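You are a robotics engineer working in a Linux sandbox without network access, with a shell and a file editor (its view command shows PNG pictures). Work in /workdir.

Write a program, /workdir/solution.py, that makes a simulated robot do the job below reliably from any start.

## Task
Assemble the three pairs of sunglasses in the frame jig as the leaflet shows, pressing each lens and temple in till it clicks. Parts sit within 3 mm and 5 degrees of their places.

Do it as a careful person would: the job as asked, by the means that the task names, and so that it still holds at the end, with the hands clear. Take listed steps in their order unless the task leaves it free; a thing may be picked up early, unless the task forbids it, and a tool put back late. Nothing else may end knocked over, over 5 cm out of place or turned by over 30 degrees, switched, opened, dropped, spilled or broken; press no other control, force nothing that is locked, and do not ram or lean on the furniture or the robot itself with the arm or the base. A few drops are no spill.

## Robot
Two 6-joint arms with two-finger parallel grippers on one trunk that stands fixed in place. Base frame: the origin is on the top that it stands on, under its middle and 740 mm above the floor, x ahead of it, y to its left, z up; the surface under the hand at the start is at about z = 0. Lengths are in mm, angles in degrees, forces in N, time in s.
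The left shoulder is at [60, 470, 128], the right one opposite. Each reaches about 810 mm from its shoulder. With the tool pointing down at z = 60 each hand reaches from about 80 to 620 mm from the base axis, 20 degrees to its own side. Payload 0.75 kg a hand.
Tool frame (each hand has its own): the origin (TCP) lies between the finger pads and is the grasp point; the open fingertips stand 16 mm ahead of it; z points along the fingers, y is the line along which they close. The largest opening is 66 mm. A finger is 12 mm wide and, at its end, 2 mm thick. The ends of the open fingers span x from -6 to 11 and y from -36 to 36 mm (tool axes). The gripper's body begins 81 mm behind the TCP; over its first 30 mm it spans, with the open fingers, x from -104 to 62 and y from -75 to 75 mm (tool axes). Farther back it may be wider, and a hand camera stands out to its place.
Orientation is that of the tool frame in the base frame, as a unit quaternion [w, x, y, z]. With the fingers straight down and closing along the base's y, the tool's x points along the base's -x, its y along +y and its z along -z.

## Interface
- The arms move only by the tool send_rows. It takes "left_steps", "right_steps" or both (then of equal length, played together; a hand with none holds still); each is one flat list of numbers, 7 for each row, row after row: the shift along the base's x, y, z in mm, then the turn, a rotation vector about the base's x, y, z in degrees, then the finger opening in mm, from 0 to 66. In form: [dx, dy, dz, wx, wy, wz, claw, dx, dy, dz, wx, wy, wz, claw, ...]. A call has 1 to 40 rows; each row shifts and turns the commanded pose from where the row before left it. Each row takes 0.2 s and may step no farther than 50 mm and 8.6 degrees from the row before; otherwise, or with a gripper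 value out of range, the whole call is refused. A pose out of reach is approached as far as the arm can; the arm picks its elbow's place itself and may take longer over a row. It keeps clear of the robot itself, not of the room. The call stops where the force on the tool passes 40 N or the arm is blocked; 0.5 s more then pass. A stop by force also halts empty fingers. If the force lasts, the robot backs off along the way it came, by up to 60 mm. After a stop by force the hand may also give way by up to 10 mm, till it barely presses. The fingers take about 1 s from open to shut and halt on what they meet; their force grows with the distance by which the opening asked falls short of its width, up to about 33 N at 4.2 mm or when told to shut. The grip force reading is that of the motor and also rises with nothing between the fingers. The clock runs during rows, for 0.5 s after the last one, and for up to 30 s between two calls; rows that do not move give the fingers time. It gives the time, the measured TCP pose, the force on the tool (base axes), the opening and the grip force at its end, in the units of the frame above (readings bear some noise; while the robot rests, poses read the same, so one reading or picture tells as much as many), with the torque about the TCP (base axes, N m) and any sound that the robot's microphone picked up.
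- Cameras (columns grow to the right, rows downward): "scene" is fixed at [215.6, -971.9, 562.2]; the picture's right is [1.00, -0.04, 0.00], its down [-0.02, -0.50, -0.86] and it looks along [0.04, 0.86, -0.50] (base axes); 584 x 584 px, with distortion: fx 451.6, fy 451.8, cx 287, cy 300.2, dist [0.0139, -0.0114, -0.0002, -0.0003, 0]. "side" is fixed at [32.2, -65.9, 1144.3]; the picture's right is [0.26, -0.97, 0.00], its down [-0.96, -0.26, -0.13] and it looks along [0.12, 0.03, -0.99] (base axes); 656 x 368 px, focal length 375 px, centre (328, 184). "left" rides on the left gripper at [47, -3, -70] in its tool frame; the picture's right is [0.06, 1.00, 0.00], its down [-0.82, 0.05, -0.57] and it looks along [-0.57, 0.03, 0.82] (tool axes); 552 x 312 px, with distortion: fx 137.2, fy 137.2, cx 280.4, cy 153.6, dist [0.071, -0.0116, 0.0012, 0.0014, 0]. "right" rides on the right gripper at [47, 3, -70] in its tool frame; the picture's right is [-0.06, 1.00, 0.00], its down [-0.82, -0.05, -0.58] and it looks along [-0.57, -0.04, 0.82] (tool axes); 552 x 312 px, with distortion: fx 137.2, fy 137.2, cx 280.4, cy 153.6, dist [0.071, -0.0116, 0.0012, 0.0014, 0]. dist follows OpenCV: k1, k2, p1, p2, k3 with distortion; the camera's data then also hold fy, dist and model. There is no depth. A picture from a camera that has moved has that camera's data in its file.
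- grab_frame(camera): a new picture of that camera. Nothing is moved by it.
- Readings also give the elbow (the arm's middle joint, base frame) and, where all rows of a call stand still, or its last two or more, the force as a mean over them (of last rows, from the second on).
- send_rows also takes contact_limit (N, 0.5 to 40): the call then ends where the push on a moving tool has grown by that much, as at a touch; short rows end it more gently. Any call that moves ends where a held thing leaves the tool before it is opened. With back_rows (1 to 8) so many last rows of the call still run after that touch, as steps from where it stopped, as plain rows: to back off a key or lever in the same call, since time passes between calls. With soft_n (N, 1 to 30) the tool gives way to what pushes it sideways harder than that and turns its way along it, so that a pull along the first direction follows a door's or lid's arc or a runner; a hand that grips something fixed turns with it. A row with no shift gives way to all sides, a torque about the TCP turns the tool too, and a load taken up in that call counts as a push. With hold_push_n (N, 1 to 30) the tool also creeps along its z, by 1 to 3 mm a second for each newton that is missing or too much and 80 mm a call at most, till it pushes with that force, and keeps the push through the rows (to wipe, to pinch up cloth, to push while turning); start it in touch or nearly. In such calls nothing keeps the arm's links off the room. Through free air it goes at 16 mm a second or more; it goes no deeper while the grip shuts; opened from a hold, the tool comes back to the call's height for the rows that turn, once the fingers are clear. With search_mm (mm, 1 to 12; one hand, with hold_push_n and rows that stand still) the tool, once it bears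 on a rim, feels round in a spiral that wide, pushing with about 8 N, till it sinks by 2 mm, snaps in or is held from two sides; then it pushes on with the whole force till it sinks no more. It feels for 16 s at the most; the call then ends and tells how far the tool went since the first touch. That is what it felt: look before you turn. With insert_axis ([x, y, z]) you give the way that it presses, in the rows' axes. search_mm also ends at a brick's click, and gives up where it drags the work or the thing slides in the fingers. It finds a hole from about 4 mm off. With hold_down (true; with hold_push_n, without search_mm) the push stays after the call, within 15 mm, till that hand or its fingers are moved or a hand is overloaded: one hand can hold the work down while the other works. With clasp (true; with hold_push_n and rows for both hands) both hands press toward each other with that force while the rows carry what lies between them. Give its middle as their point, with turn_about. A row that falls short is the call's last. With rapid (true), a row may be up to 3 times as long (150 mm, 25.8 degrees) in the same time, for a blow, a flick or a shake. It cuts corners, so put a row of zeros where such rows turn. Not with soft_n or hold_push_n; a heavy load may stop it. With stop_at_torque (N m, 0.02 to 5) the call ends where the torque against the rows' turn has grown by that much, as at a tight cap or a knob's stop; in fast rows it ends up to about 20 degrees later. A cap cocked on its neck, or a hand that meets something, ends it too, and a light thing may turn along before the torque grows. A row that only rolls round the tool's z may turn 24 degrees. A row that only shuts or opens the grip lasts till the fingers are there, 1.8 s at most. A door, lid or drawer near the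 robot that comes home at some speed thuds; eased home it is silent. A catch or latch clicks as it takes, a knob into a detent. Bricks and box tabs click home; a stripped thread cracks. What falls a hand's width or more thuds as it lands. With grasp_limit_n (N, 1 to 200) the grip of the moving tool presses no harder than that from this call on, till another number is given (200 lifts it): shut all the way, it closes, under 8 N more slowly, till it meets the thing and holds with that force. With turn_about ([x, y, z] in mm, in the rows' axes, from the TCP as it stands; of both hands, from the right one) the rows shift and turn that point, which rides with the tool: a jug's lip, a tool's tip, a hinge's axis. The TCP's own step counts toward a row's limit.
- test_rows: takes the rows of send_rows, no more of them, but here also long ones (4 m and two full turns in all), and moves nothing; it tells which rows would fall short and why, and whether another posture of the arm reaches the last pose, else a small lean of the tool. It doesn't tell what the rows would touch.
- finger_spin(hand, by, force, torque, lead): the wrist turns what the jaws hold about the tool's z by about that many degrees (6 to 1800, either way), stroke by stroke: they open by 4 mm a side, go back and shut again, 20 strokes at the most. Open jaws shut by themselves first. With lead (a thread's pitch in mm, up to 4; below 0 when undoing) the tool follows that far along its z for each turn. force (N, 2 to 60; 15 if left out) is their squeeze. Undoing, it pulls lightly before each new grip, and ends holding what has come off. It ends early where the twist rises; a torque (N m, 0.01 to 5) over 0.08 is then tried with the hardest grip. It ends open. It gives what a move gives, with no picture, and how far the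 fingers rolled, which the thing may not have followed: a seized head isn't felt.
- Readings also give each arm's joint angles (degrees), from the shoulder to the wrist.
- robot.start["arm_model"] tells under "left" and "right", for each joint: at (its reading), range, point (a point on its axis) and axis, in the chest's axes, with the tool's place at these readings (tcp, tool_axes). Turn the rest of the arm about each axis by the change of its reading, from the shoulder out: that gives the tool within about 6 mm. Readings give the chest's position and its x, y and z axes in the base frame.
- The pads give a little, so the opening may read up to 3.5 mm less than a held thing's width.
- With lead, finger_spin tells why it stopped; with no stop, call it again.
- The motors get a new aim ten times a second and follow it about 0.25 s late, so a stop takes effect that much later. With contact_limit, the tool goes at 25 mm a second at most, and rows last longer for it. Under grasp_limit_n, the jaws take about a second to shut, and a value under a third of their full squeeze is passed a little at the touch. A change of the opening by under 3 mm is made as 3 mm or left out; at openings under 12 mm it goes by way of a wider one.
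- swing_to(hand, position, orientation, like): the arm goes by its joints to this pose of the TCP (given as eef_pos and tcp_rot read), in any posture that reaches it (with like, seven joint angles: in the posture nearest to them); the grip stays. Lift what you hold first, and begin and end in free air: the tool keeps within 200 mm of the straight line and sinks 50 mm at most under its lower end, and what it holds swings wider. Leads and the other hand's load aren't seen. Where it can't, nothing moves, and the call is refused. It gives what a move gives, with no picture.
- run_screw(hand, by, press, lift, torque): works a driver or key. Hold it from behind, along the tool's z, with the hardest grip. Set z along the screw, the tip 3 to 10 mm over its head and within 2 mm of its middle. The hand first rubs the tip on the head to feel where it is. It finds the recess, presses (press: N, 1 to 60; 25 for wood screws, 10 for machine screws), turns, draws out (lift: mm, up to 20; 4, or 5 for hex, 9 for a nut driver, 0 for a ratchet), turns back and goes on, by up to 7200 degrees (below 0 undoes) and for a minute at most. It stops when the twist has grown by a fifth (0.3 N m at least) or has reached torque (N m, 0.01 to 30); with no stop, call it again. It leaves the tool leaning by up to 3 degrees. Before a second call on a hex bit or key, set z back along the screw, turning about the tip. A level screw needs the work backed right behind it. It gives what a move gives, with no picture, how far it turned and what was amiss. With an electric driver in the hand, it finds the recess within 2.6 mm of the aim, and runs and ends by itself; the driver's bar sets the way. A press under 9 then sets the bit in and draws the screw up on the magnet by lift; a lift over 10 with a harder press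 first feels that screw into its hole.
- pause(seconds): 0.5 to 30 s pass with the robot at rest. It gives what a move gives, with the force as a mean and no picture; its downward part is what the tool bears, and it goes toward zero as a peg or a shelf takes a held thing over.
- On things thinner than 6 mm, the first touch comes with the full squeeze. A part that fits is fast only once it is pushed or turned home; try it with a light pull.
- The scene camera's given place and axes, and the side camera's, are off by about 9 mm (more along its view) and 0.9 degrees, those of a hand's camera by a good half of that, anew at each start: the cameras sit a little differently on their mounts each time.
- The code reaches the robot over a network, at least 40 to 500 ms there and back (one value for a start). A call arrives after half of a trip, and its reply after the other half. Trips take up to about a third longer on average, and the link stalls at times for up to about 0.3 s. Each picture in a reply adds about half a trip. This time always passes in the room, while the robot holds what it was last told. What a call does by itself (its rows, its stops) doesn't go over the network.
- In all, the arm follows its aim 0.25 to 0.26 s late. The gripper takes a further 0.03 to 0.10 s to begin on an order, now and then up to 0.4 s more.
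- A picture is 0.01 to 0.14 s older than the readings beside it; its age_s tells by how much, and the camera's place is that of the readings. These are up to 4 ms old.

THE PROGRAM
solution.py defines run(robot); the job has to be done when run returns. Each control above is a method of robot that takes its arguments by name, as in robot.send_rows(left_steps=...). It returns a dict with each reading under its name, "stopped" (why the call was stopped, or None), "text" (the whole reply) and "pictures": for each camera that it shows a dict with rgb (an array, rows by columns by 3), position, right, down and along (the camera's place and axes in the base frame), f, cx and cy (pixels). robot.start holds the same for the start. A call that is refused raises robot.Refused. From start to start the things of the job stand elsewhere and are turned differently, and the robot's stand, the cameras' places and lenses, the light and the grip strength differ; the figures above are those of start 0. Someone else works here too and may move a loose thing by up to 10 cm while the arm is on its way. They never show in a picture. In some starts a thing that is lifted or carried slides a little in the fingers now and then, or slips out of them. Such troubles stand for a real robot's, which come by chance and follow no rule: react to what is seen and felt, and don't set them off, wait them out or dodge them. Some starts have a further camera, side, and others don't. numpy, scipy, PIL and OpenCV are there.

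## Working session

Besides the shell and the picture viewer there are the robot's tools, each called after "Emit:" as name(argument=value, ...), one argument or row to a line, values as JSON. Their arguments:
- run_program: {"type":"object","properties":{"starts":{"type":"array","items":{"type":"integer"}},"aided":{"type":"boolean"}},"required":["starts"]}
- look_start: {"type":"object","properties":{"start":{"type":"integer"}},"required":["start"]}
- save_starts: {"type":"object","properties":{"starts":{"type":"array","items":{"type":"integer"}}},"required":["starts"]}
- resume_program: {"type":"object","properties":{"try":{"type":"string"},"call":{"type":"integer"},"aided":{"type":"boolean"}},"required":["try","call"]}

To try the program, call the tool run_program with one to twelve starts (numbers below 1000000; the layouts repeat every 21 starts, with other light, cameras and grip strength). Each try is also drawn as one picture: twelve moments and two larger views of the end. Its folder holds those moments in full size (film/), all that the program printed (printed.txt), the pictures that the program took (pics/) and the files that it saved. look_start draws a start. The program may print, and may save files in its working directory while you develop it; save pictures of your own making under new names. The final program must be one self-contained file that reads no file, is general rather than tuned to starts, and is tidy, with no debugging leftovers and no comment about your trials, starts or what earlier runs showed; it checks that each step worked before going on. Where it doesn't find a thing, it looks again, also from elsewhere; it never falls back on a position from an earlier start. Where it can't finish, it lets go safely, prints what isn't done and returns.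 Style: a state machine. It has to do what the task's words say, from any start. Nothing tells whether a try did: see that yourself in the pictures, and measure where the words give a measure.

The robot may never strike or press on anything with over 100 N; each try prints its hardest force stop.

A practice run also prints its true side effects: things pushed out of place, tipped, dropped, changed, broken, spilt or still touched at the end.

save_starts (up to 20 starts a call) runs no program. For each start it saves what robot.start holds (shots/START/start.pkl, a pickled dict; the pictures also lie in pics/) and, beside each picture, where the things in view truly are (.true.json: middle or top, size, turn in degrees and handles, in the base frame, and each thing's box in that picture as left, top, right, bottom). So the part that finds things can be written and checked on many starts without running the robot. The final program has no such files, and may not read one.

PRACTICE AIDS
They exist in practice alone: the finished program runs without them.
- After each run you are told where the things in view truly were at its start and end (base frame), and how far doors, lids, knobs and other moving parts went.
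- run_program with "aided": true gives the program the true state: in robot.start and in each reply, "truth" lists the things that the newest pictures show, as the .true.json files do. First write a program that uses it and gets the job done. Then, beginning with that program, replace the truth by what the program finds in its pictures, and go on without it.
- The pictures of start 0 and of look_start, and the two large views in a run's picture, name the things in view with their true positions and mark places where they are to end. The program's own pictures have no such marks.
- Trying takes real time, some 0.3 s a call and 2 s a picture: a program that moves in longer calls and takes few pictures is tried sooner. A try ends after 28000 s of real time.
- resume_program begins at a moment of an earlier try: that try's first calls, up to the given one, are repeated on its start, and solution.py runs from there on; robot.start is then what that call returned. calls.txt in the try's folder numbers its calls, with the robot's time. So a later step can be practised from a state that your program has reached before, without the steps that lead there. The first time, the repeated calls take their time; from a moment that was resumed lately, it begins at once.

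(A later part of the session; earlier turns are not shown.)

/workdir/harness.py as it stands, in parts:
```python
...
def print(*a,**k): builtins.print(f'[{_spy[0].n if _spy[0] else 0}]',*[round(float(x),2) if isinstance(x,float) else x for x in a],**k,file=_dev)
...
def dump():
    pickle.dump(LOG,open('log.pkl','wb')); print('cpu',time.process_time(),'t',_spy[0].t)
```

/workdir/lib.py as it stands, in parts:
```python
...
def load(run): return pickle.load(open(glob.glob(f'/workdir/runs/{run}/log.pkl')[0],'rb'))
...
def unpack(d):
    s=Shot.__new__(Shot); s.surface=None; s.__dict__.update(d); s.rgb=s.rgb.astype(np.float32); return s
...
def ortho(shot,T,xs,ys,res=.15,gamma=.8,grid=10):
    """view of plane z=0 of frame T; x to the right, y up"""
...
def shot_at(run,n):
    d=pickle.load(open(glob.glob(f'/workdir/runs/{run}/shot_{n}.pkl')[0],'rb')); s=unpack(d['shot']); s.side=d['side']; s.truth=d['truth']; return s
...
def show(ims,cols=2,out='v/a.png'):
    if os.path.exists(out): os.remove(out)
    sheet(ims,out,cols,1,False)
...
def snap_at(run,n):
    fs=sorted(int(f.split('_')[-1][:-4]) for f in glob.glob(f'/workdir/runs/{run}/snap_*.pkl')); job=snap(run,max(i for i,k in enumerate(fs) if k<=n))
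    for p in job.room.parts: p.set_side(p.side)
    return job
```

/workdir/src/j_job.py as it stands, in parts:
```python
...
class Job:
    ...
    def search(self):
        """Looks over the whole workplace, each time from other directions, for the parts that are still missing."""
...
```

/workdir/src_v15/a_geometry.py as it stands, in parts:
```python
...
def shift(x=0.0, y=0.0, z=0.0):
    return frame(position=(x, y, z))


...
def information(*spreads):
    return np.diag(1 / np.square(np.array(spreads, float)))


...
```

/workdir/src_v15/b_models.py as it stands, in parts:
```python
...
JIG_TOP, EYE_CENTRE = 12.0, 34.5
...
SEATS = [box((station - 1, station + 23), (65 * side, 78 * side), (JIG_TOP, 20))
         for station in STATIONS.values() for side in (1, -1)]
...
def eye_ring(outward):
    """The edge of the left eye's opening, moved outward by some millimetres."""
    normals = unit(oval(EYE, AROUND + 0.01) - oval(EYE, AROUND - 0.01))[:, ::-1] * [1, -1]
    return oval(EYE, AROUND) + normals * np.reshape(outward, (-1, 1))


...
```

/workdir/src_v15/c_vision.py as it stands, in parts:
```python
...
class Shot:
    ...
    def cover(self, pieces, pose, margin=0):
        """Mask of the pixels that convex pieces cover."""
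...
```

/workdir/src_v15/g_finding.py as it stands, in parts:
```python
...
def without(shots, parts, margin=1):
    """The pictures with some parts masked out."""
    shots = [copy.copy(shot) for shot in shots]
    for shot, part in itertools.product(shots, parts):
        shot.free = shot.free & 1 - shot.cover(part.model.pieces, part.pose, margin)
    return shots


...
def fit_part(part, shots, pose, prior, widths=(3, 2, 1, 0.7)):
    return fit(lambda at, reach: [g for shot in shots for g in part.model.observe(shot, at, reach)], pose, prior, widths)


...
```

```bash
cd /workdir; cat src/c_vision.py; cat src/h_handling.py; cat lib.py
```

```text
# ---------------------------------------------------------------- pictures

def whole(image):
    """Mask of all of a picture but its border."""
    return np.pad(np.ones((image.shape[0] - 4, image.shape[1] - 4), np.uint8), 2)


class Shot:
    """A picture with its lens and the camera's pose.

    free marks the pixels that may be used; surface holds the height of the fixture that a pixel shows.
    """

    def __init__(self, picture):
        self.rgb = np.asarray(picture["rgb"], np.float32)
        self.focal = np.array([picture["f"], picture.get("fy", picture["f"])])
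        self.centre = np.array([picture["cx"], picture["cy"]])
        self.distortion = np.array(picture.get("dist", np.zeros(5)), float)
        u, _, v = np.linalg.svd(np.array([picture[k] for k in ("right", "down", "along")]).T)
        self.pose = frame(u @ v, picture["position"])
        self.free, self.surface = whole(self.rgb), None

    def flat(self, points):
        """Points on the ideal picture plane at distance 1."""
        local = (points - self.pose[:3, 3]) @ self.pose[:3, :3]
        return local[..., :2] / np.maximum(local[..., 2:], 1.0)

    def bend(self, flat):
        k1, k2, p1, p2, k3 = self.distortion
        x, y = np.clip(flat[..., 0], -30, 30), np.clip(flat[..., 1], -30, 30)
        r2 = np.minimum(x * x + y * y, 5.0)
        gain = 1 + r2 * (k1 + r2 * (k2 + r2 * k3))
        bent = np.stack([x * gain + 2 * p1 * x * y + p2 * (r2 + 2 * x * x),
                         y * gain + 2 * p2 * x * y + p1 * (r2 + 2 * y * y)], -1)
        return bent * self.focal + self.centre

    def pixels(self, points):
        return self.bend(self.flat(points))

    def sample(self, pixels, image=None):
        """Values at a two-dimensional array of pixels."""
        image = self.rgb if image is None else image
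        return cv2.remap(image, pixels.astype(np.float32), None, cv2.INTER_LINEAR)

    def sees(self, pixels, heights):
        """Whether things at some heights can be seen at pixels."""
        column = np.clip(np.rint(pixels[..., 0]), 0, self.free.shape[1] - 1).astype(int)
        row = np.clip(np.rint(pixels[..., 1]), 0, self.free.shape[0] - 1).astype(int)
        return (self.free[row, column] > 0) & (self.surface is None or self.surface[row, column] < heights + 6)

    def shows(self, points):
        return self.sees(self.pixels(points), points[..., 2])

    def cover(self, pieces, pose, margin=0):
        """Mask of the pixels that convex pieces cover."""
        mask = np.zeros_like(self.free)
        steps = np.linspace(0, 1, 4, endpoint=False)[:, None]
        for piece in pieces:
            corners = carry(pose, piece)
            if ((corners - self.pose[:3, 3]) @ self.pose[:3, 2]).max() < 1:
                continue
            hull = cv2.convexHull(np.clip(self.flat(corners), -30, 30).astype(np.float32))[:, 0]
            rim = hull[:, None] + steps * (np.roll(hull, -1, 0) - hull)[:, None]
            cv2.fillPoly(mask, [np.rint(self.bend(rim.reshape(-1, 2))).astype(np.int32)], 1)
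        return cv2.dilate(mask, np.ones((2 * margin + 1,) * 2, np.uint8))


def greenness(rgb):
    return rgb[..., 1] - 0.65 * rgb[..., 0] - 0.35 * rgb[..., 2]


def is_mat(rgb):
    return greenness(rgb) > 0.2 * rgb[..., 1] + 4


# ---------------------------------------------------------------- fitting models to pictures

def outline_edges(shot, pieces, corners, spacing):
    """Places on the outline of a union of convex pieces: two corners each and the first one's share."""
    flat = (np.clip(shot.flat(corners), -4, 4) * shot.focal).astype(np.float32)
    low = flat.min(0) - 3
    canvas = np.zeros(np.ceil(2 * (flat.max(0) + 3 - low))[::-1].astype(int), np.uint8)
    starts, ends, first = [], [], 0
    for piece in pieces:
        hull = first + cv2.convexHull(flat[first:first + len(piece)], returnPoints=False)[:, 0]
        cv2.fillConvexPoly(canvas, np.rint(32 * (flat[hull] - low)).astype(np.int32), 1, shift=4)
        starts.append(hull)
        ends.append(np.roll(hull, -1))
        first += len(piece)
    starts, ends = np.concatenate(starts), np.concatenate(ends)
    marks = np.cumsum(norm(flat[ends] - flat[starts])) / spacing
    places = np.arange(0.5, marks[-1])
    edge = np.searchsorted(marks, places)
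    share = ((marks[edge] - places) / np.diff(marks, prepend=0)[edge])[:, None]
    a, b = starts[edge], ends[edge]
    along = unit(flat[b] - flat[a])
    beside = share * flat[a] + (1 - share) * flat[b] + 1.3 * along[:, ::-1] * [1, -1]
    column, row = np.rint(2 * (beside - low)).astype(int).T
    keep = (canvas[row, column] == 0) & (np.abs(flat[np.c_[a, b]]).max((1, 2)) < 3.9 * shot.focal[0])
    return a[keep], b[keep], share[keep]


def silhouette(shot, pieces, pose, spacing=3.0):
    """Points on the outline of a union of convex pieces, with tangents that run clockwise."""
    corners = carry(pose, np.concatenate(pieces))
    a, b, share = outline_edges(shot, pieces, corners, spacing)
    return share * corners[a] + (1 - share) * corners[b], unit(corners[b] - corners[a])


def search_lines(shot, points, tangents, kind, reach):
    """Candidate edges on short lines across an outline: their offsets (pixels) and strengths.

    Kinds: a "dark" or a faintly "tinted" thing on any ground, a "pale" thing on the mat, a thin printed "line".
    """
    pixels = shot.pixels(points)
    slopes = np.stack([shot.pixels(points + 0.1 * axis) - pixels for axis in np.eye(3)], -1) * 10
    along = unit(np.einsum("nij,nj->ni", slopes, tangents))
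    across = along[:, ::-1] * [1, -1]
    keep = shot.sees(pixels + 2 * across, points[:, 2]) & shot.sees(pixels - 2 * across, points[:, 2])
    points, pixels, slopes, along, across = (a[keep] for a in (points, pixels, slopes, along, across))
    if len(points) == 0:
        return None
    offsets = np.arange(-reach - 3, reach + 3.1, 0.5)
    lines = pixels[:, None] + offsets[:, None] * across[:, None]
    colours = sum(shot.sample(lines + side * along[:, None]) for side in (-1, 0, 1)) / 3
    colours = cv2.GaussianBlur(colours, (7, 1), 1.0)
    light = colours[..., 1]
    if kind == "line":
        flanks = np.minimum(light[:, :-8], light[:, 8:])
        signal = (light[:, :-8] + light[:, 8:] - 2 * light[:, 4:-4]) / (flanks + 20) / 0.06
        signal = signal * (flanks > light[:, 4:-4]) * ~is_mat(colours[:, 4:-4])
    else:
        green, on_mat = greenness(colours), is_mat(colours[:, 8:])
        signal = (green[:, 5:-3] - green[:, 3:-5]) / (0.12 * np.maximum(green[:, 8:], 0) + 1.5) * on_mat
        if kind == "tinted":
            signal = np.maximum(signal, (green[:, 7:-1] - green[:, 1:-7]) / (0.13 * np.maximum(green[:, 8:], 0) + 1.5) * on_mat)
        if kind != "pale":
            signal += (light[:, 5:-3] - light[:, 3:-5]) / (0.1 * light[:, 8:] + 3) * ~on_mat
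    before, middle, after = signal[:, :-2], signal[:, 1:-1], signal[:, 2:]
    peak = (middle > before) & (middle >= after) & (middle > 0.4) & shot.sees(lines[:, 5:-5], points[:, 2:])
    fine = 0.25 * (after - before) / np.maximum(2 * middle - before - after, 1e-6)
    strength = np.where(peak, middle**2 / (middle**2 + 1), 0)
    return points, np.einsum("ni,nij->nj", across, slopes), offsets[5:-5] + peak * fine, strength


class Model:
    """A rigid thing: convex pieces with an outline of some kind, and printed lines."""

    def __init__(self, pieces, kind="dark", lines=None, spacing=3.0):
        self.pieces, self.kind, self.lines, self.spacing = pieces, kind, lines, spacing

    def observe(self, shot, pose, reach):
        """Groups of search lines, each with whether its outline may look swollen by blur."""
        outline = silhouette(shot, self.pieces, pose, self.spacing)
        groups = [(search_lines(shot, *outline, self.kind, reach), 1.0)]
        if self.lines is not None:
            points, tangents = carry(pose, self.lines[0]), self.lines[1] @ pose[:3, :3].T
            groups.append((search_lines(shot, points, tangents, "line", reach), 0.0))
        return [(*group, swells) for group, swells in groups if group is not None]


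class Fit:
    def __init__(self, pose, score=0.0, count=0, certainty=np.zeros((6, 6))):
        self.pose, self.score, self.count, self.certainty = pose, score, count, certainty


def fit(observe, pose, prior, widths=(4, 2, 1, 0.7), centre=None):
    """Pose at which a model's outline lies on the pictures' edges, drawn towards a prior.

    observe(pose, reach) gives the groups of search lines; widths (pixels) go from coarse to fine.
    The score is the share of the outline that found an edge.
    """
    centre = pose if centre is None else centre
    result = Fit(pose)
    for width in widths:
        groups = observe(pose, np.ceil(2.2 * width + 0.4))
        if sum(len(group[0]) for group in groups) < 8:
            return Fit(pose)
        points, slopes, offsets, strength = (np.concatenate([g[k] for g in groups]) for k in range(4))
        swelling = np.concatenate([np.tile(g[4] * row, (len(g[0]), 1))
                                   for g, row in zip(groups, np.eye(len(groups)))])
        jacobian = np.c_[slopes, np.radians(np.cross(points - pose[:3, 3], slopes)), swelling]
        pull = np.eye(jacobian.shape[1]) * 30
        pull[:6, :6] = prior
        goal = np.r_[difference(centre, pose), np.zeros(len(groups))]
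        step = np.zeros(len(goal))
        for _ in range(5):
            near = strength * np.exp(-0.5 * ((offsets - (jacobian @ step)[:, None]) / width) ** 2)
            total = near.sum(1)
            target = (near * offsets).sum(1) / (total + 1e-9)
            found = total / (total + 0.15)
            weighted = jacobian.T * (found / width**2)
            normal = weighted @ jacobian
            step = np.linalg.solve(normal + pull, weighted @ target + pull @ goal)
        pose = nudged(pose, step)
        result = Fit(pose, float(np.minimum(found / 0.8, 1).mean()), len(points), normal[:6, :6])
    return result


# ---------------------------------------------------------------- searching in views from above

class Chart:
    """A level grid of cells on which pictures are laid out as if seen from straight above."""

    def __init__(self, xs, ys, cell):
        self.cell = cell
        self.grid = np.stack(np.meshgrid(np.arange(*xs, cell), np.arange(*ys, cell), indexing="ij"), -1)

    def points(self, height):
        return np.dstack([self.grid, np.full(self.grid.shape[:2], height)])

    def view(self, shot, height, image=None):
        """The picture's values at the cells, and which cells it shows."""
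        pixels = shot.pixels(self.points(height))
        return shot.sample(pixels, image), shot.sees(pixels, height)

    def sweep(self, layers, stamps, yaws):
        """Best score and its yaw at each cell; each layer has a stamp of points and weights."""
        best, best_yaw = np.full(self.grid.shape[:2], -np.inf), np.zeros(self.grid.shape[:2])
        for yaw in yaws:
            total = 0
            for layer, (points, weights) in zip(layers, stamps):
                cells = np.rint(points @ rz(yaw)[:2, :2].T / self.cell).astype(int)
                reach = np.abs(cells).max(0)
                kernel = np.zeros(2 * reach + 1, np.float32)
                np.add.at(kernel, tuple((cells + reach).T), weights)
                total = total + cv2.filter2D(np.float32(layer), -1, kernel, borderType=cv2.BORDER_CONSTANT)
            best, best_yaw = np.maximum(best, total), np.where(total > best, yaw, best_yaw)
        return best, best_yaw

    def peaks(self, score, yaw, count, apart):
        """The highest peaks, each as its score and a pose on the mat."""
        size = 2 * int(apart / self.cell) + 1
        rows, columns = np.nonzero(score >= cv2.dilate(score, np.ones((size, size), np.uint8)))
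        order = np.argsort(-score[rows, columns])[:count]
        return [(score[r, c], shift(*self.grid[r, c]) @ rz(yaw[r, c])) for r, c in zip(rows[order], columns[order])]


def edge_stamp(corners, band):
    """Stamp of a rectangle: plus just inside its edges, minus just outside."""
    low, high = corners[:, :2].min(0), corners[:, :2].max(0)
    points = box(*[np.arange(a - band, b + band, 1.5) for a, b in zip(low, high)], [0])[:, :2]
    depth = np.minimum(points - low, high - points).min(1)
    rim = np.abs(depth) < band
    return points[rim], np.sign(depth[rim]) / rim.sum()


def paleness(rgb):
    """1 on the white and grey fixtures, -1 on the mat, 0 on the rest."""
    mat = is_mat(rgb)
    return np.where(mat, -1.0, (rgb.min(-1) > 100) * 1.0)


def find_fingers(shot, opening):
    """Coarse shift of the fingers from their nominal place before the camera, by the edges of their tips."""
    points, tangents = silhouette(shot, fingers(opening), np.eye(4), 2.5)
    near_tip = (points[:, 2] > -12) | ((points[:, 0] < -2) & (points[:, 2] > -25))
    points, tangents = points[near_tip], tangents[near_tip]
    across = 1.3 * unit(np.cross(tangents, points - shot.pose[:3, 3]))
    light = np.log(cv2.GaussianBlur(shot.rgb[..., 1], None, 1.2) + 10)
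    sideways = np.arange(-16, 16.1, 1.6)
    shifts = box(sideways, sideways, np.arange(-30, 30.1, 2.0)) @ shot.pose[:3, :3].T
    moved = points + shifts[:, None]
    contrast = shot.sample(shot.pixels(moved + across), light) - shot.sample(shot.pixels(moved - across), light)
    return shift(*shifts[np.clip(contrast, -0.4, 0.4).sum(1).argmax()])


def fit_fingers(shots, pose):
    """Pose of the fingers in pictures whose poses are given in the tool's frame."""
    def observe(pose, reach):
        groups = []
        for shot in shots:
            points, tangents = silhouette(shot, fingers(shot.opening), pose, 4.0)
            blade = points[:, 2] - pose[2, 3] > -53
            groups.append(search_lines(shot, points[blade], tangents[blade], "dark", reach))
        return [(*group, 1.0) for group in groups if group is not None]
    return fit(observe, pose, information(5, 5, 5, 0.6, 0.6, 0.6), (5, 4, 3, 2, 1, 0.7, 0.7), np.eye(4))


def fit_jig(shot, guess):
    return fit(lambda pose, reach: JIG.observe(shot, pose, reach), guess,
               information(15, 15, 12, 3, 3, 4), (4, 3, 2, 1.5, 1, 0.7))


def find_jig(shot):
    """Fit of the jig anywhere in a picture."""
    chart = Chart((-280, 320), (-400, 400), 3.0)
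    rgb, seen = chart.view(shot, JIG_TOP + 3)
    blue = (rgb[..., 2] - rgb[..., 0] > 0.35 * rgb[..., 2] + 5) & (rgb[..., 2] > 1.1 * rgb[..., 1])
    seats = np.concatenate([box(station + np.arange(-1, 24, 3), side * np.arange(66, 79, 3), [0])[:, :2]
                            for station in STATIONS.values() for side in (-1, 1)])
    score, yaw = chart.sweep([paleness(rgb) * seen, blue & seen],
                             [edge_stamp(JIG_PLATE, 12), (seats, 1.5 / len(seats))], np.arange(-24, 25, 2))
    fits = [fit_jig(shot, guess) for _, guess in chart.peaks(score, yaw, 2, 30)]
    return max(fits, key=lambda found: found.score * (found.count > 150))


JIG = Model([JIG_PLATE], "pale", printed_lines(), 6.0)
# ---------------------------------------------------------------- looking closely

def survey(room, arm, swing):
    """Pictures of the arm's side of the workplace from above."""
    shots, arm.claw = [], OPEN
    for k, y in enumerate((40, 180, 320) if arm.sign > 0 else (-80, -210, -340, -470)):
        for x in (-110, 110)[::(-1) ** k]:
            q = first_reached(arm, [arm.viewpoint((x, y, 0), 280, -arm.sign * (90 - swing), tilt) for tilt in range(0, 50, 10)])
            if q is not None:
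                room.go(arm, q)
                shots.append(arm.look())
    return shots


def sights(room, arm, points, distance, count):
    """Joints for some free views of points, from directions well apart."""
    middle, floor, gauge = points.mean(0), room.relief(), room.gauge(arm)
    along = heading(np.linalg.svd((points - middle)[:, :2], full_matrices=False)[2][0])
    camera, options = arm.foresee(np.eye(4)), []
    for yaw, tilt, farther in itertools.product((90, 60, 120, -90, -60, -120), (-25, 0, 20, 38, 52), (1, 1.35, 1.8)):
        tool = arm.viewpoint(middle, distance * farther, along + yaw, tilt)
        q = arm.joints(tool)
        if q is None:
            continue
        camera.pose = tool @ arm.camera
        rays = points + np.linspace(0.12, 0.9, 10)[:, None, None] * (camera.pose[:3, 3] - points)
        shown = np.mean(camera.shows(points) & (rays[..., 2] > floor(rays)).all(0))
        if shown > 0.5 and gauge(arm.body(q)).min() > 16:
            options.append((q, unit(camera.pose[:3, 3] - middle), 3 * shown - 2 * farther))
    chosen = []
    while options and len(chosen) < count:
        last = chosen[-1][0] if chosen else arm.q
        worth = [value - effort(last, q) / 300 + 2 * min([norm(way - other[1]) for other in chosen] + [0.8 if chosen else 0.5 * way[2]])
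                 for q, way, value in options]
        chosen.append(options.pop(int(np.argmax(worth))))
    return [q for q, _, _ in chosen]


def close_ups(room, arms, points, distance, count):
    """Pictures of some points by the first arm that has several views of them."""
    for arm in arms:
        room.park(arm.other)
        arm.claw, shots = OPEN, []
        for q in sights(room, arm, points, distance, count):
            room.go(arm, q)
            shots.append(arm.look())
        if len(shots) > 1:
            break
    return shots


def held_within(tool, pose, spreads):
    """Prior for the pose of a held part, from its spreads about the pads in the tool's axes."""
    axes, lever = tool[:3, :3], pose[:3, 3] - carry(tool, PADS)
    steps = np.block([[axes, np.radians(np.cross(axes.T, lever)).T], [np.zeros((3, 3)), axes]]) * spreads
    return np.linalg.inv(steps @ steps.T)


def measure_load(room, arm, settled):
    """Measures how a part sits between the fingers. Once settled, it is taken to have slid only if that shows clearly."""
    shot, part = arm.look(), arm.load
    shots, pose = without([shot], [other for other in room.parts if other is not part]), shot.tool @ inverse(arm.grip)
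    found = fit_part(part, shots, pose, held_within(shot.tool, pose, [2, 0.6, 2, 2, 4, 2]), (6, 4, 2, 1, 0.7))
    still = fit_part(part, shots, pose, held_within(shot.tool, pose, [0.2, 0.1, 0.2, 0.2, 0.4, 0.2]), (1.5, 1, 0.7))
    print('   in hand', shot.n, found.score, still.score, found.count, arm.opening, difference(inverse(shot.tool) @ found.pose, inverse(arm.grip)))  # dev
    part.quality = max(found.score, still.score)
    if still.score > found.score - 0.1 * (settled or part.kind == "lens"):
        found = still
    arm.grip, part.pose = inverse(found.pose) @ shot.tool, found.pose
    return shot


def register(room, shot, front):
    """The small step from the jig's frame to that of the arm that took a picture of a seated front."""
    shot, = without([shot], [part for part in room.parts if part.kind == "temple" or not part.done], 2)
    shot.free &= 1 - shot.cover(SEATS, np.eye(4), 1)
    found = fit_part(front, [shot], front.pose, information(1.5, 1.5, 1.2, 0.3, 0.3, 0.3))
    print('   front', shot.n, found.score, found.count, difference(found.pose, front.pose))  # dev
    if found.score < 0.5:
        front.known, front.looks = False, 0
        raise Setback("the front is not seen in its seat")
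    return found.pose @ inverse(front.pose)


def measure_plug(room, arm, front, watched):
    """Measures how the arm holds a temple, with both cameras if it is watched; gives the step to the arm's frame."""
    temple, shots = arm.load, [arm.look()]
    temple.pose = arm.pose @ inverse(arm.grip)
    step = register(room, shots[0], front)
    if watched:
        shot = arm.other.look()
        shot.free &= 1 - shot.cover(fingers(arm.opening), arm.pose, 3)
        shot.pose = step @ inverse(register(room, shot, front)) @ shot.pose
        shots.append(shot)
    stem = Model(temple.model.pieces[2:])
    found = fit(lambda at, reach: [group for shot in shots for group in stem.observe(shot, at, reach)],
                temple.pose, held_within(arm.pose, temple.pose, [1.5, 0.6, 1.5, 1, 2.5, 1]), (4, 2.5, 1.5, 1, 0.7))
    print('   plug', found.score, found.count, difference(found.pose, temple.pose), inverse(found.pose)[:3, :3] @ (shots[-1].pose[:3, 3] - found.pose[:3, 3]))  # dev
    if found.score < 0.75:
        raise Setback("a temple does not sit in the fingers as it should")
    arm.grip, temple.pose = inverse(found.pose) @ arm.pose, found.pose
    temple.leftness += 3 * leftness(temple, shots[1:])
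    return step
import os,glob,pickle,time
os.environ.setdefault('OMP_NUM_THREADS','1'); os.environ.setdefault('OPENBLAS_NUM_THREADS','1')
_here=os.environ.get('SRC','/workdir/src')
for _f in sorted(glob.glob(_here+'/*.py')): exec(compile(open(_f).read(),_f,'exec'))
np.set_printoptions(precision=2,suppress=True,linewidth=200)
cv2.setNumThreads(1)
def load(run): return pickle.load(open(glob.glob(f'/workdir/runs/{run}/log.pkl')[0],'rb'))
def draw(shot,items,s=3,crop=None,gamma=0.8):
    """items: (pieces,pose) or points"""
    im=cv2.resize((255*(shot.rgb[...,::-1]/255)**gamma).astype(np.uint8),None,fx=s,fy=s,interpolation=cv2.INTER_CUBIC)
    C=[(0,255,255),(255,0,255),(255,255,0),(0,128,255),(255,255,255)]; allp=[]
    for k,it in enumerate(items):
        P=silhouette(shot,it[0],it[1],2.0)[0] if isinstance(it,tuple) else np.reshape(it,(-1,3))
        uv=(shot.pixels(P)+0.5)*s-0.5; allp.append(uv)
        for u in uv:
            if np.abs(u).max()<1e4: cv2.circle(im,(int(u[0]*16),int(u[1]*16)),12,C[k%5],-1,cv2.LINE_AA,4)
    if crop:
        c=np.median(allp[0],0) if crop[0]<0 else None; w,h=abs(crop[0])*s,crop[1]*s
        if c is None: c=(allp[0].min(0)+allp[0].max(0))/2
        im=cv2.getRectSubPix(im,(int(w),int(h)),(float(np.round(c[0])),float(np.round(c[1]))))
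    return im
from util import sheet,plot
def unpack(d):
    s=Shot.__new__(Shot); s.surface=None; s.__dict__.update(d); s.rgb=s.rgb.astype(np.float32); return s
def shots(run):
    out=[]
    for e in load(run):
        if e['kind']=='shot': s=unpack(e['shot']); s.side=e['side']; s.truth=e['truth']; s.n=e['n']; out.append(s)
    return out
def ortho(shot,T,xs,ys,res=.15,gamma=.8,grid=10):
    """view of plane z=0 of frame T; x to the right, y up"""
    X,Y=np.meshgrid(np.arange(*xs,res),np.arange(ys[1],ys[0],-res)); P=carry(T,np.dstack([X,Y,0*X]))
    im=cv2.remap(shot.rgb,shot.pixels(P).astype(np.float32),None,cv2.INTER_CUBIC)
    im=np.ascontiguousarray((255*(np.clip(im[...,::-1],0,255)/255)**gamma).astype(np.uint8))
    if grid:
        for x in np.arange(np.ceil(xs[0]/grid)*grid,xs[1],grid):
            for y in np.arange(np.ceil(ys[0]/grid)*grid,ys[1],grid):
                cv2.circle(im,(int((x-xs[0])/res),int((ys[1]-y)/res)),3 if x==0 or y==0 else 1,(0,255,255),-1)
    return im
def mounts(run): e=load(run)[-1]; return dict(left=e['mounts'][0],right=e['mounts'][1]),e['T']
class Spy: pass
exec(open('/workdir/p_plain.py').read())
import traceback
def snap(run,k=-1):
    f=sorted(glob.glob(f'/workdir/runs/{run}/snap_*.pkl'),key=lambda f:int(f.split('_')[-1][:-4]))[k]
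    return from_plain(pickle.load(open(f,'rb'))['obj'],None)

def shot_at(run,n):
    d=pickle.load(open(glob.glob(f'/workdir/runs/{run}/shot_{n}.pkl')[0],'rb')); s=unpack(d['shot']); s.side=d['side']; s.truth=d['truth']; return s
def shot_ids(run): return sorted(int(f.split('_')[-1][:-4]) for f in glob.glob(f'/workdir/runs/{run}/shot_*.pkl'))
def label(im,t): return cv2.putText(np.ascontiguousarray(im),str(t),(5,22),0,.7,(0,255,255),2)
def show(ims,cols=2,out='v/a.png'):
    if os.path.exists(out): os.remove(out)
    sheet(ims,out,cols,1,False)
def pic(s,k=1.4,g=.75): return cv2.resize((255*(s.rgb[...,::-1]/255)**g).astype(np.uint8),None,fx=k,fy=k,interpolation=cv2.INTER_CUBIC)
def snap_at(run,n):
    fs=sorted(int(f.split('_')[-1][:-4]) for f in glob.glob(f'/workdir/runs/{run}/snap_*.pkl')); job=snap(run,max(i for i,k in enumerate(fs) if k<=n))
    for p in job.room.parts: p.set_side(p.side)
    return job
```

```bash
cd /workdir; cat > t98.py <<'E'
import re,glob
for f in sorted(glob.glob('runs/061_start*/dev.txt')):
    k=f.split('start')[1][:3]; cur=None; out=[]
    for l in open(f):
        m=re.search(r"STATE \('lens', '(\w+)', (-?1)\) (\d) shots (\d+) (\d+) off \[(.*?)\] tilt (\d+) yaw (\S+) force (\d)",l)
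        if m:
            if m[3]=='0':
                if cur: print(cur)
                cur=f"{k} {m[1]:5s} {m[2]:>2s} F{m[9]} A{m[4]} B{m[5]}"
            o=[float(v) for v in m[6].split()]
            cur+=f" | {o[0]:.1f},{o[1]:.1f},{o[2]:.0f} t{m[7]} y{float(m[8])+90:.0f}"
        elif 'GIVEUP' in l: cur+=' GIVEUP'
        elif 'SETBACK' in l and cur: cur+=' SB:'+l.split('SETBACK')[1][:30]
    print(cur)
E
python t98.py
```

```text
227 red    1 F3 A302 B304 | -2.2,4.4,0 t10 y5 | -2.2,4.4,0 t10 y4 | -1.2,4.4,0 t10 y4 | -1.2,4.4,0 t10 y2 GIVEUP
227 brown  1 F5 A360 B362 | -0.2,-3.6,0 t8 y0 | -0.2,-0.6,-1 t0 y0
227 black  1 F3 A416 B418 | -0.2,2.4,0 t5 y0 | -0.2,2.4,-1 t8 y0 | -0.2,3.4,-1 t8 y0 | -0.2,3.4,-1 t8 y0 GIVEUP
227 red   -1 F5 A487 B489 | -0.2,3.4,0 t11 y1 | -0.2,0.4,-1 t0 y-2
227 brown -1 F3 A539 B541 | -0.2,2.4,0 t5 y2 | -0.2,0.4,-1 t0 y-1
227 black -1 F5 A586 B588 | -0.2,0.4,-1 t0 y1
228 red    1 F5 A256 B258 | -0.2,0.4,-1 t0 y1
228 brown  1 F3 A312 B314 | -0.2,3.4,0 t11 y-10 | -0.2,0.4,-1 t0 y0
228 black  1 F5 A362 B364 | -0.2,3.4,0 t11 y-4 | -0.2,0.4,-1 t0 y0
228 red   -1 F3 A419 B421 | -2.2,0.4,0 t6 y-5 | -0.2,0.4,-1 t0 y0
228 brown -1 F5 A466 B468 | -0.2,-2.6,0 t10 y-2 | -0.2,0.4,-1 t0 y0
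228 black -1 F3 A512 B514 | -0.2,3.4,0 t8 y0 | -0.2,0.4,-1 t0 y0
229 red    1 F3 A283 B285 | -0.2,-2.6,0 t5 y2 | -0.2,0.4,-1 t0 y-1
229 brown  1 F5 A330 B332 | -1.2,2.4,0 t5 y-1 | -0.2,0.4,-1 t0 y0
229 black  1 F3 A383 B385 | 0.8,2.4,0 t11 y-4 | -0.2,0.4,-1 t0 y0
229 red   -1 F5 A431 B433 | -0.2,0.4,-1 t0 y0
229 brown -1 F3 A475 B477 | -0.2,0.4,-1 t0 y0
229 black -1 F5 A514 B516 | 3.8,-0.6,-1 t13 y-1 | -0.2,0.4,-1 t0 y1
230 red    1 F5 A277 B279 | 1.8,-4.6,2 t4 y-4 | -0.2,-0.6,-1 t0 y-1
230 brown  1 F3 A340 B342 | -0.2,0.4,-1 t0 y0
230 black  1 F5 A380 B382 | -0.2,3.4,0 t11 y-2 | -0.2,0.4,-1 t0 y0
230 red   -1 F3 A441 B443 | -0.2,0.4,-1 t0 y-1
230 brown -1 F5 A484 B486 | -0.2,-4.6,0 t10 y-4 | -0.2,0.4,-1 t0 y0
230 black -1 F3 A537 B539 | -0.2,2.4,0 t5 y1 | -0.2,0.4,-1 t0 y-1
231 red    1 F3 A332 B334 | -2.2,0.4,1 t7 y3 | -0.2,0.4,-1 t0 y0
231 brown  1 F5 A384 B386 | 0.8,-5.6,1 t11 y-2 | -0.2,0.4,-1 t0 y-1
231 black  1 F5 A476 B478 | -0.2,-0.6,-1 t0 y0
231 red   -1 F3 A534 B536 | -0.2,3.4,0 t9 y-1 | -0.2,0.4,-1 t0 y-1
231 brown -1 F5 A589 B591 | 0.8,0.4,-1 t0 y0
231 black -1 F3 A633 B635 | -1.2,2.4,0 t8 y5 | -0.2,0.4,-1 t0 y0
232 red    1 F5 A346 B348 | -0.2,0.4,-1 t0 y0
232 brown  1 F3 A386 B388 | -2.2,3.4,0 t11 y6 | -1.2,2.4,0 t5 y5 | -0.2,0.4,-1 t0 y0
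232 black  1 F5 A444 B446 | -0.2,-1.6,0 t5 y3 | -0.2,0.4,-1 t0 y0
232 red   -1 F3 A498 B500 | -0.2,3.4,0 t9 y0 | -0.2,0.4,-1 t0 y0
232 brown -1 F5 A546 B548 | -0.2,0.4,-1 t0 y1
232 black -1 F3 A598 B600 | -0.2,-4.6,0 t11 y-6 | -0.2,0.4,-1 t0 y0
233 red    1 F3 A296 B298 | 3.8,0.4,-1 t12 y1 | -0.2,0.4,-1 t0 y0
233 brown  1 F5 A356 B358 | -0.2,0.4,-1 t0 y0
233 black  1 F3 A402 B404 | -0.2,2.4,0 t11 y-5 | -0.2,0.4,-1 t0 y0
233 red   -1 F5 A478 B480 | -0.2,2.4,0 t7 y-2 | -0.2,0.4,-1 t0 y0
233 brown -1 F3 A529 B531 | -0.2,0.4,-1 t0 y0
233 black -1 F5 A572 B574 | 0.8,-4.6,0 t11 y-8 | -0.2,0.4,-1 t0 y0
234 red    1 F5 A303 B305 | 0.8,-3.6,0 t8 y-1 | -1.2,0.4,-1 t0 y0
234 brown  1 F3 A351 B353 | -2.2,0.4,1 t6 y2 | -0.2,0.4,-1 t0 y0
234 black  1 F5 A409 B411 | -1.2,3.4,0 t5 y1 | -0.2,0.4,-1 t0 y0
234 red   -1 F3 A496 B498 | -0.2,2.4,0 t11 y1 | -0.2,0.4,-1 t0 y-1
234 brown -1 F5 A554 B556 | -0.2,-2.6,0 t8 y0 | -0.2,0.4,-1 t0 y0
234 black -1 F3 A612 B614 | -1.2,0.4,1 t7 y6 | -0.2,0.4,-1 t0 y0
```

```bash
cd /workdir; cat > t99.py <<'E'
from lib import *
import re
D=[]
for f in sorted(glob.glob('runs/061_start*/dev.txt')):
    run=f.split('/')[1]
    for l in open(f):
        m=re.search(r"STATE \('lens', '(\w+)', (-?1)\) (\d) shots (\d+) (\d+) off \[(.*?)\] tilt (\d+) yaw (\S+) force (\d)",l)
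        if m:
            o=np.array([float(v) for v in m[6].split()]); c,s=m[1],int(m[2])
            job=snap_at(run,int(m[5])); front=job.filled['front',c,0]
            for kind,n in (('A',int(m[4])),('B',int(m[5]))):
                if n==0: continue
                sh=shot_at(run,n)
                x,=without([sh],[p for p in job.room.parts if p.kind=='temple' or not p.done],2)
                x=copy.copy(sh); x.free=sh.free&1-sh.cover(SEATS,np.eye(4),1)
                fo=fit_part(front,[x],front.pose,information(1.5,1.5,1.2,.3,.3,.3))
                D.append(dict(run=run,n=n,kind=kind,colour=c,side=s,k=int(m[3]),off=o,tilt=int(m[7]),yaw=float(m[8])+90,shot=sh.__dict__,front=fo.pose,score=fo.score))
pickle.dump(D,open('crook.pkl','wb')); print(len(D),np.percentile([d['score'] for d in D],[0,5,50]))
E
python t99.py; cat > t100.py <<'E'
from lib import *
import sys
D=pickle.load(open('crook.pkl','rb'))
kind=sys.argv[1]; sel=[d for d in D if d['kind']==kind and d['k']==0][int(sys.argv[2]):int(sys.argv[3])]
ims=[]
for d in sel:
    s=unpack(d['shot']); T=d['front']@shift(0,d['side']*EYE_CENTRE,2.4)@np.diag([1,d['side'],1,1])
    im=ortho(s,T,(-30,30),(-32,32),.25,.8,0)
    for p in eye_ring(0): cv2.circle(im,(int((p[0]+30)/.25),int((32-p[1])/.25)),1,(0,255,255),-1)
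    cv2.putText(im,f"{d['run'][-3:]} {d['off'][0]:.0f},{d['off'][1]:.0f} t{d['tilt']}",(3,15),0,.55,(0,0,255),2); ims.append(im)
show(ims,6)
E
python t100.py B 0 24
```

```text
137 [0.61 0.63 0.77]
```

View /workdir/v/a.png

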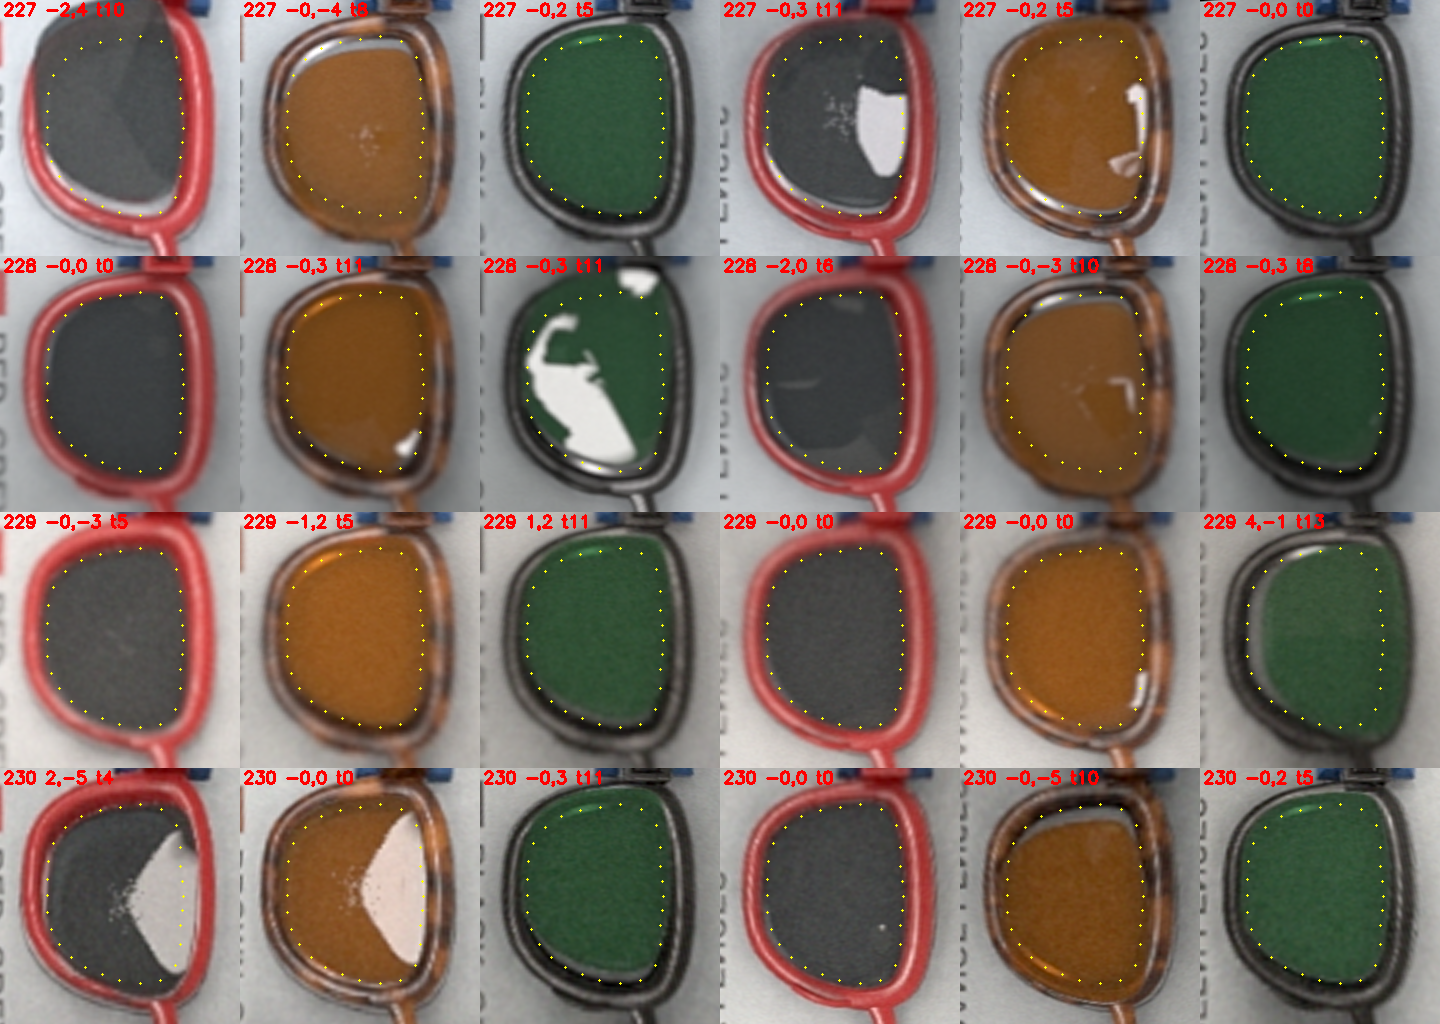

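```bash
cd /workdir; grep -n -A12 "^def pinch" src/*.py; grep -n "PADS *=\|PADS," src/[a-i]*.py | head -5; cat hook_rub.py | head -40; echo; grep -h "   on " runs/061_*/dev.txt | awk '{print $0}' | cut -c1-60 | sed 's/.*on//' | tr -d '\n' | cut -c1-1500
```

```text
src/i_planning.py:8:def pinch(point, yaw, tilt, shallow=False):
src/i_planning.py-9-    """Tool pose with the fingertips' lowest corners level with a point, and beside it the pads or, if shallow, those corners."""
src/i_planning.py-10-    corner = shift(np.clip(tilt / 7, -4.2, 4.2) * shallow, 0, 5 * abs(np.sin(np.radians(tilt))))
src/i_planning.py-11-    return shift(*point) @ rz(yaw) @ corner @ DOWN @ ry(-tilt) @ shift(*-PADS)
src/i_planning.py-12-
src/i_planning.py-13-
src/i_planning.py-14-def temple_grip(side, face, height, slant, depth=1.8):
src/i_planning.py-15-    """Tool pose in a temple's frame: across its width from one face, pointing by the slant towards its plug."""
src/i_planning.py-16-    below, point, above = [[np.interp(height + step, TEMPLE[:, 2], TEMPLE[:, k]) for k in range(3)] for step in (-4, 0, 4)]
src/i_planning.py-17-    bend = heading(np.subtract(above, below)[::-2])
src/i_planning.py-18-    return shift(*np.multiply(point, (1, -side, 1))) @ ry(bend) @ rz(-90 * face) @ ry(-90) @ pinch((0, 0, -depth), 0, -slant)
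src/i_planning.py-19-
src/i_planning.py-20-
src/i_planning.py:3:PADS = np.array([PAD_MIDDLE, 0, FINGERTIP])
globals()['MOST_SETBACKS']=20
for p in job.room.parts: p.jammed=False
def _inj(job=job):
    k=int(os.getcwd().split('start')[-1]); rnd=np.random.default_rng(k); plain=globals()['register']; done=set()
    OFF=[(0,4,0),(0,-4.5,0),(3.5,0,0),(-3,3,5),(2,-5,-8),(0,6,8)]
    order=rnd.permutation(6)
    def register(room,shot,front):
        step=plain(room,shot,front)
        if job.place[0]=='lens' and job.place not in done and INJ:
            x,y,a=OFF[order[len(done)]]; done.add(job.place); g=job.goal(job.place)[0]
            print('INJECT offset',x,y*job.place[2],a)
            return step@g@shift(x,y*job.place[2])@rz(a)@inverse(g)
        return step
    globals()['register']=register
    op=Job.open_places
    Job.open_places=lambda self:[p for p in op(self) if p[0]!='temple']
_inj()

 [0.81 0.32 2.98] [-0.6, -2.3, 10.4] [1.14 1.34 2.99] [7.6, 6.2, 13.8] [1.01 0.48 2.91] [6.0, 6.3, 11.2] [0.53 0.44 2.09] [3.0, 2.1, 10.5] [0.34 0.1  1.16] [1.5, 4.4, 11.3] [0.62 0.18 1.44] [-0.5, -1.8, 8.6] [ 0.06 -0.08  1.63] [2.4, 4.5, 11.2] [0.16 0.64 2.68] [1.9, 1.7, 11.6] [-0.07  0.37  4.  ] [4.3, 4.2, 16.9] [-1.38  0.19  2.35] [-1.0, -2.5, -2.8] [0.1  0.75 3.18] [3.0, 8.7, 16.6] [0.97 0.84 2.42] [4.3, 4.5, 14.6] [ 0.    0.17 -0.61] [1.1, 0.4, 8.7] [0.97 0.7  3.36] [0.0, -1.1, 16.0] [1.3  1.34 2.79] [0.5, -0.6, 7.3] [-0.07  0.57  1.92] [6.0, 6.0, 15.6] [0.43 0.29 2.23] [-2.7, -5.5, 6.4] [-0.03  0.36  3.11] [1.1, 1.8, 15.5] [0.89 0.99 3.42] [7.8, 6.5, 11.1] [-0.02  0.78  2.01] [-7.3, -11.8, 8.2] [-0.51  0.51 -0.32] [8.3, 12.7, 7.0] [-0.37  0.11  3.17] [1.3, 4.4, 16.6] [-0.22  0.5   3.04] [-5.5, -6.8, 6.1] [0.19 0.82 3.92] [0.3, 2.1, 10.0] [1.06 1.9  3.33] [4.4, 4.9, 10.8] [-0.42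 -0.93 -0.69] [4.1, 8.0, 9.7] [1.16 0.69 2.23] [8.4, 15.3, 4.9] [-0.44  1.25  2.42] [-1.2, -2.4, 10.7] [-0.25 -0.22  2.02] [4.5, 8.7, 8.4] [1.   0.29 3.32] [-1.8, -3.6, 13.3] [0.16 0.01 3.47] [1.5, 1.4, 18.9] [0.67 0.18 2.33] [0.2, -0.8, 11.7] [0.73 1.3  2.55] [3.5, 8.4, 15.1] [0.66 0.65 3.41] [-0.1, 0.5, 11.6] [-0.33  0.18  2.64] [-3.1, -5.6, 11.9] [0.24 0.25 3.44] [-0.1, 0.5, 9.1] [ 0.12  0.46 -0.59] [-0.6, -2.0, 8.8] [0.46 1.36 2.4 ] [2.1, 5.0, 5.1] [-0.54  1.42  3.33] [-5.1, -7.1, 7.4] [-0.6   0.93  3.4 ] [5.7, 9.7, 16.8] [ 0.34 -0.63 -0.92] [4.3, 7.4, 14.6]
```

```bash
cd /workdir; cat > t101.py <<'E'
import re,glob,numpy as np,sys
for f in sorted(glob.glob(f'runs/{sys.argv[1]}_start*/dev.txt')):
    out=[];on=False
    for l in open(f):
        if re.search(r'\] PRESS',l): on=True; first=None; last=None
        elif on and re.search(r'\] [A-Z_]+ t ',l):
            on=False
            if first: out.append(f"{first[1]:.1f}>{last[0]}{'' if last[2] else 'X'}")
        m=re.search(r"   F (\d+) \[(.*?)\] \[.*\] (True|False)",l)
        if on and m:
            last=(int(m[1]),float(m[2].split()[2]),m[3]=='True'); first=first or last
    print(f[10:18],' '.join(out))
E
python t101.py 059; python t101.py 060; python t101.py 061
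```

```text
tart200/ -0.6>12 -0.9>12 -1.8>12 0.9>20 -0.2>12 -0.1>12
tart202/ -0.8>12 -0.7>20 -0.9>12 -0.6>20 -0.7>16 -0.9>12
tart207/ -0.2>28X -1.8>20 -0.8>12 -1.1>12 -0.2>8 0.0>12
tart210/ -0.5>16 -0.1>8X -1.2>12 -0.1>16 0.2>20 0.2>24
tart211/ -0.9>12 -1.2>12 0.1>12 -1.5>12 0.0>16 -0.5>12
tart212/ -0.2>12 -1.0>12 -1.0>12 0.1>24 -0.7>16 -0.4>16
tart213/ -0.7>24 -0.5>8 -0.6>12 0.1>16 -0.1>12 -0.5>16
tart214/ -1.3>12 -0.1>16 -1.3>12 -3.5>24 -0.7>20 0.0>12
tart215/ -1.6>20 -0.6>20 -0.7>16 -1.2>12 -0.9>16 -1.0>12
tart216/ -0.1>8 0.2>12 0.7>16 -1.2>12 -2.4>16 -1.8>16
tart217/ -0.1>12 -0.9>24X -0.9>16 -1.3>12 -1.4>16 -0.7>16
tart218/ -1.6>20 -1.0>20 -0.9>12 -1.3>12 -0.2>12 -0.3>16
tart219/ 0.9>24X 0.6>32X -0.2>16 0.1>4X -0.9>16 1.2>24X -0.2>24X 1.1>28X -0.8>32X 0.6>24X -0.5>12 -0.1>28X -0.7>28X -0.6>32X 0.6>32X -0.4>24X -0.4>24X -0.5>28X -0.5>28X -0.3>28X -0.6>28X
tart220/ -0.7>12 0.1>20 -0.0>20 2.5>24X -0.2>20X 1.4>16X 2.5>28X
tart221/ -0.6>16 -0.1>12 1.9>28X 0.2>12 3.7>28X -0.9>12 -0.4>8 2.7>12
tart222/ -0.9>16 3.3>32X -0.0>28X 1.7>20X 1.3>24X 0.5>28X -0.5>16 0.7>24X -0.1>24X -0.3>32X 2.4>12 -1.5>12 0.0>28X 0.1>24X -0.1>28X -0.0>24X -0.3>24X
tart223/ -1.0>28X -0.2>16 0.0>16 0.1>16 2.5>28X 0.7>28X 2.2>32 1.1>24X 1.1>24X 1.2>28X 1.2>28X
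tart224/ 0.5>12X 0.3>20X -1.1>16 2.4>16X 0.7>28X 1.3>28X 4.0>20X -0.7>28X -0.7>32X 2.2>32X 1.2>28 -0.4>28X 0.8>28X 0.8>28X 2.6>16 -0.9>20 0.7>28X 0.7>28X -1.0>16
tart225/ 1.7>28X -0.5>16 0.2>28X 0.1>28X 0.9>32X 2.2>32X -1.0>12 -1.3>16 2.2>12
tart226/ -0.5>12 0.3>28X -0.1>32X 0.7>24X -0.5>28X 0.3>32X -0.7>20 2.0>28X -0.0>32X -0.1>32X -0.4>32X -2.5>12 -1.0>32X -0.5>32X -0.7>28X -0.3>28X -0.6>16 -0.0>28X -0.4>28X -0.5>24X
tart227/ -1.5>12 -0.7>20 0.3>12 -0.8>8
tart228/ -0.6>12 -1.6>16 -0.8>12 -0.7>16 -0.5>12 -0.3>16
tart229/ -0.7>16 -1.2>12 -0.9>16 -0.8>24 -0.1>16 -0.2>20
tart230/ -0.2>12 -0.7>16 -1.2>20 -0.8>12 -0.7>12 -0.2>16
tart231/ -0.3>16 0.3>12 -1.1>12 -0.2>16 -0.6>20 -1.0>16
tart232/ -0.9>16 -1.0>8 1.6>16 -0.6>12 -0.1>16 -0.2>12
tart233/ -1.0>12 -0.6>12 -0.9>8 -0.2>16 -1.0>8 -0.3>12
tart234/ -0.3>12 -0.8>16 -0.5>12 -0.6>16 -0.4>12 -1.1>16
```

```bash
cd /workdir; cp -r src src_v16; grep -n "jammed" src/*.py; sed -n '/^class Part/,/def set_side/p' src/f_room.py; cat mk.py; sed -n 1,80p dev.py | cut -c1-220
```

```text
src/f_room.py:8:        self.known, self.done, self.jammed, self.looks = False, False, False, 0
src/j_job.py:197:        in_eye = (part.kind == "lens" and not (part.upside_down or part.jammed)
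src/j_job.py:234:        part.pose, part.known, part.jammed, part.looks = found.pose, False, False, 0
src/j_job.py:394:        lens.known, lens.leftness, lens.jammed = False, 0.0, True
class Part:
    """A front, a lens or a temple. Its colour is that of its pair; side is 1 for left and -1 for right."""

    def __init__(self, kind, pose=None, side=-1, colour=None):
        self.kind, self.pose, self.colour = kind, pose, colour
        self.known, self.done, self.jammed, self.looks = False, False, False, 0
        self.quality, self.redness, self.leftness = 0.0, 0.0, 0.0
        self.set_side(side)

    def set_side(self, side):
"""mk.py: dev build of solution.py; 'final' = sources only, dev lines stripped"""
import sys,glob,re
src='\n\n'.join(open(f).read() for f in sorted(glob.glob('/workdir/src/*.py')))
if sys.argv[1:]==['final']:
    src=''.join(l for l in src.splitlines(True) if not l.rstrip().endswith('# dev')); src=re.sub(r'\n{4,}','\n\n\n',src)
else:
    for f in ['harness.py','p_plain.py']+(sys.argv[1:] or ['p_run.py']): src+='\n\n'+open('/workdir/'+f).read()
compile(src,'solution.py','exec'); open('/workdir/solution.py','w').write(src)
import numpy as np, time, os, pickle
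from scipy.spatial.transform import Rotation as Rot
def quat(q): return Rot.from_quat([q[1],q[2],q[3],q[0]]).as_matrix()
DOWN=np.diag([-1.,1,-1])
rx=lambda a:Rot.from_euler('x',a,degrees=True).as_matrix()
ry=lambda a:Rot.from_euler('y',a,degrees=True).as_matrix()
rz=lambda a:Rot.from_euler('z',a,degrees=True).as_matrix()
class Dev:
    def __init__(s,robot):
        s.robot=robot; s.last=robot.start; s.log=[]
        s.cmd={h:(np.array(s.last[h+'_eef_pos']),quat(s.last[h+'_tcp_rot'])) for h in('left','right')}
        s.claw={h:66 for h in s.cmd}
        s.log.append(dict(kind='start',r=robot.start))
    def pose(s,h): return np.array(s.last[h+'_eef_pos']),quat(s.last[h+'_tcp_rot'])
    def move(s,h,p,R=None,claw=None,v=30,w=7,hold=0,**kw):
        p0,R0=s.cmd[h]; R=R0 if R is None else R
        if claw is not None: s.claw[h]=claw
        d=np.array(p)-p0; a=Rot.from_matrix(R@R0.T).as_rotvec(degrees=True)
        n=int(min(40-hold,max(1,np.ceil(np.linalg.norm(d)/v),np.ceil(np.linalg.norm(a)/w))))
        rows=[float(x) for x in list(d/n)+list(a/n)+[s.claw[h]]]*n+([0.]*6+[s.claw[h]])*hold
        r=s.robot.send_rows(**{h+'_steps':rows},**kw)
        s.cmd[h]=(np.array(p,float),R); s.last=r
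        s.log.append(dict(kind='move',h=h,cmd=s.cmd[h],r=r,kw=kw))
        if r['stopped']: print('STOPPED',h,p,r['stopped'])
        return r
    def grab(s,c,tag=None):
        r=s.robot.grab_frame(camera=c)
        s.log.append(dict(kind='pic',cam=c,pic=r['pictures'][c],r=s.last,cmd=dict(s.cmd),truth=r.get('truth'),tag=tag))
        return r['pictures'][c]
    def save(s): pickle.dump(s.log,open('log.pkl','wb'))
```

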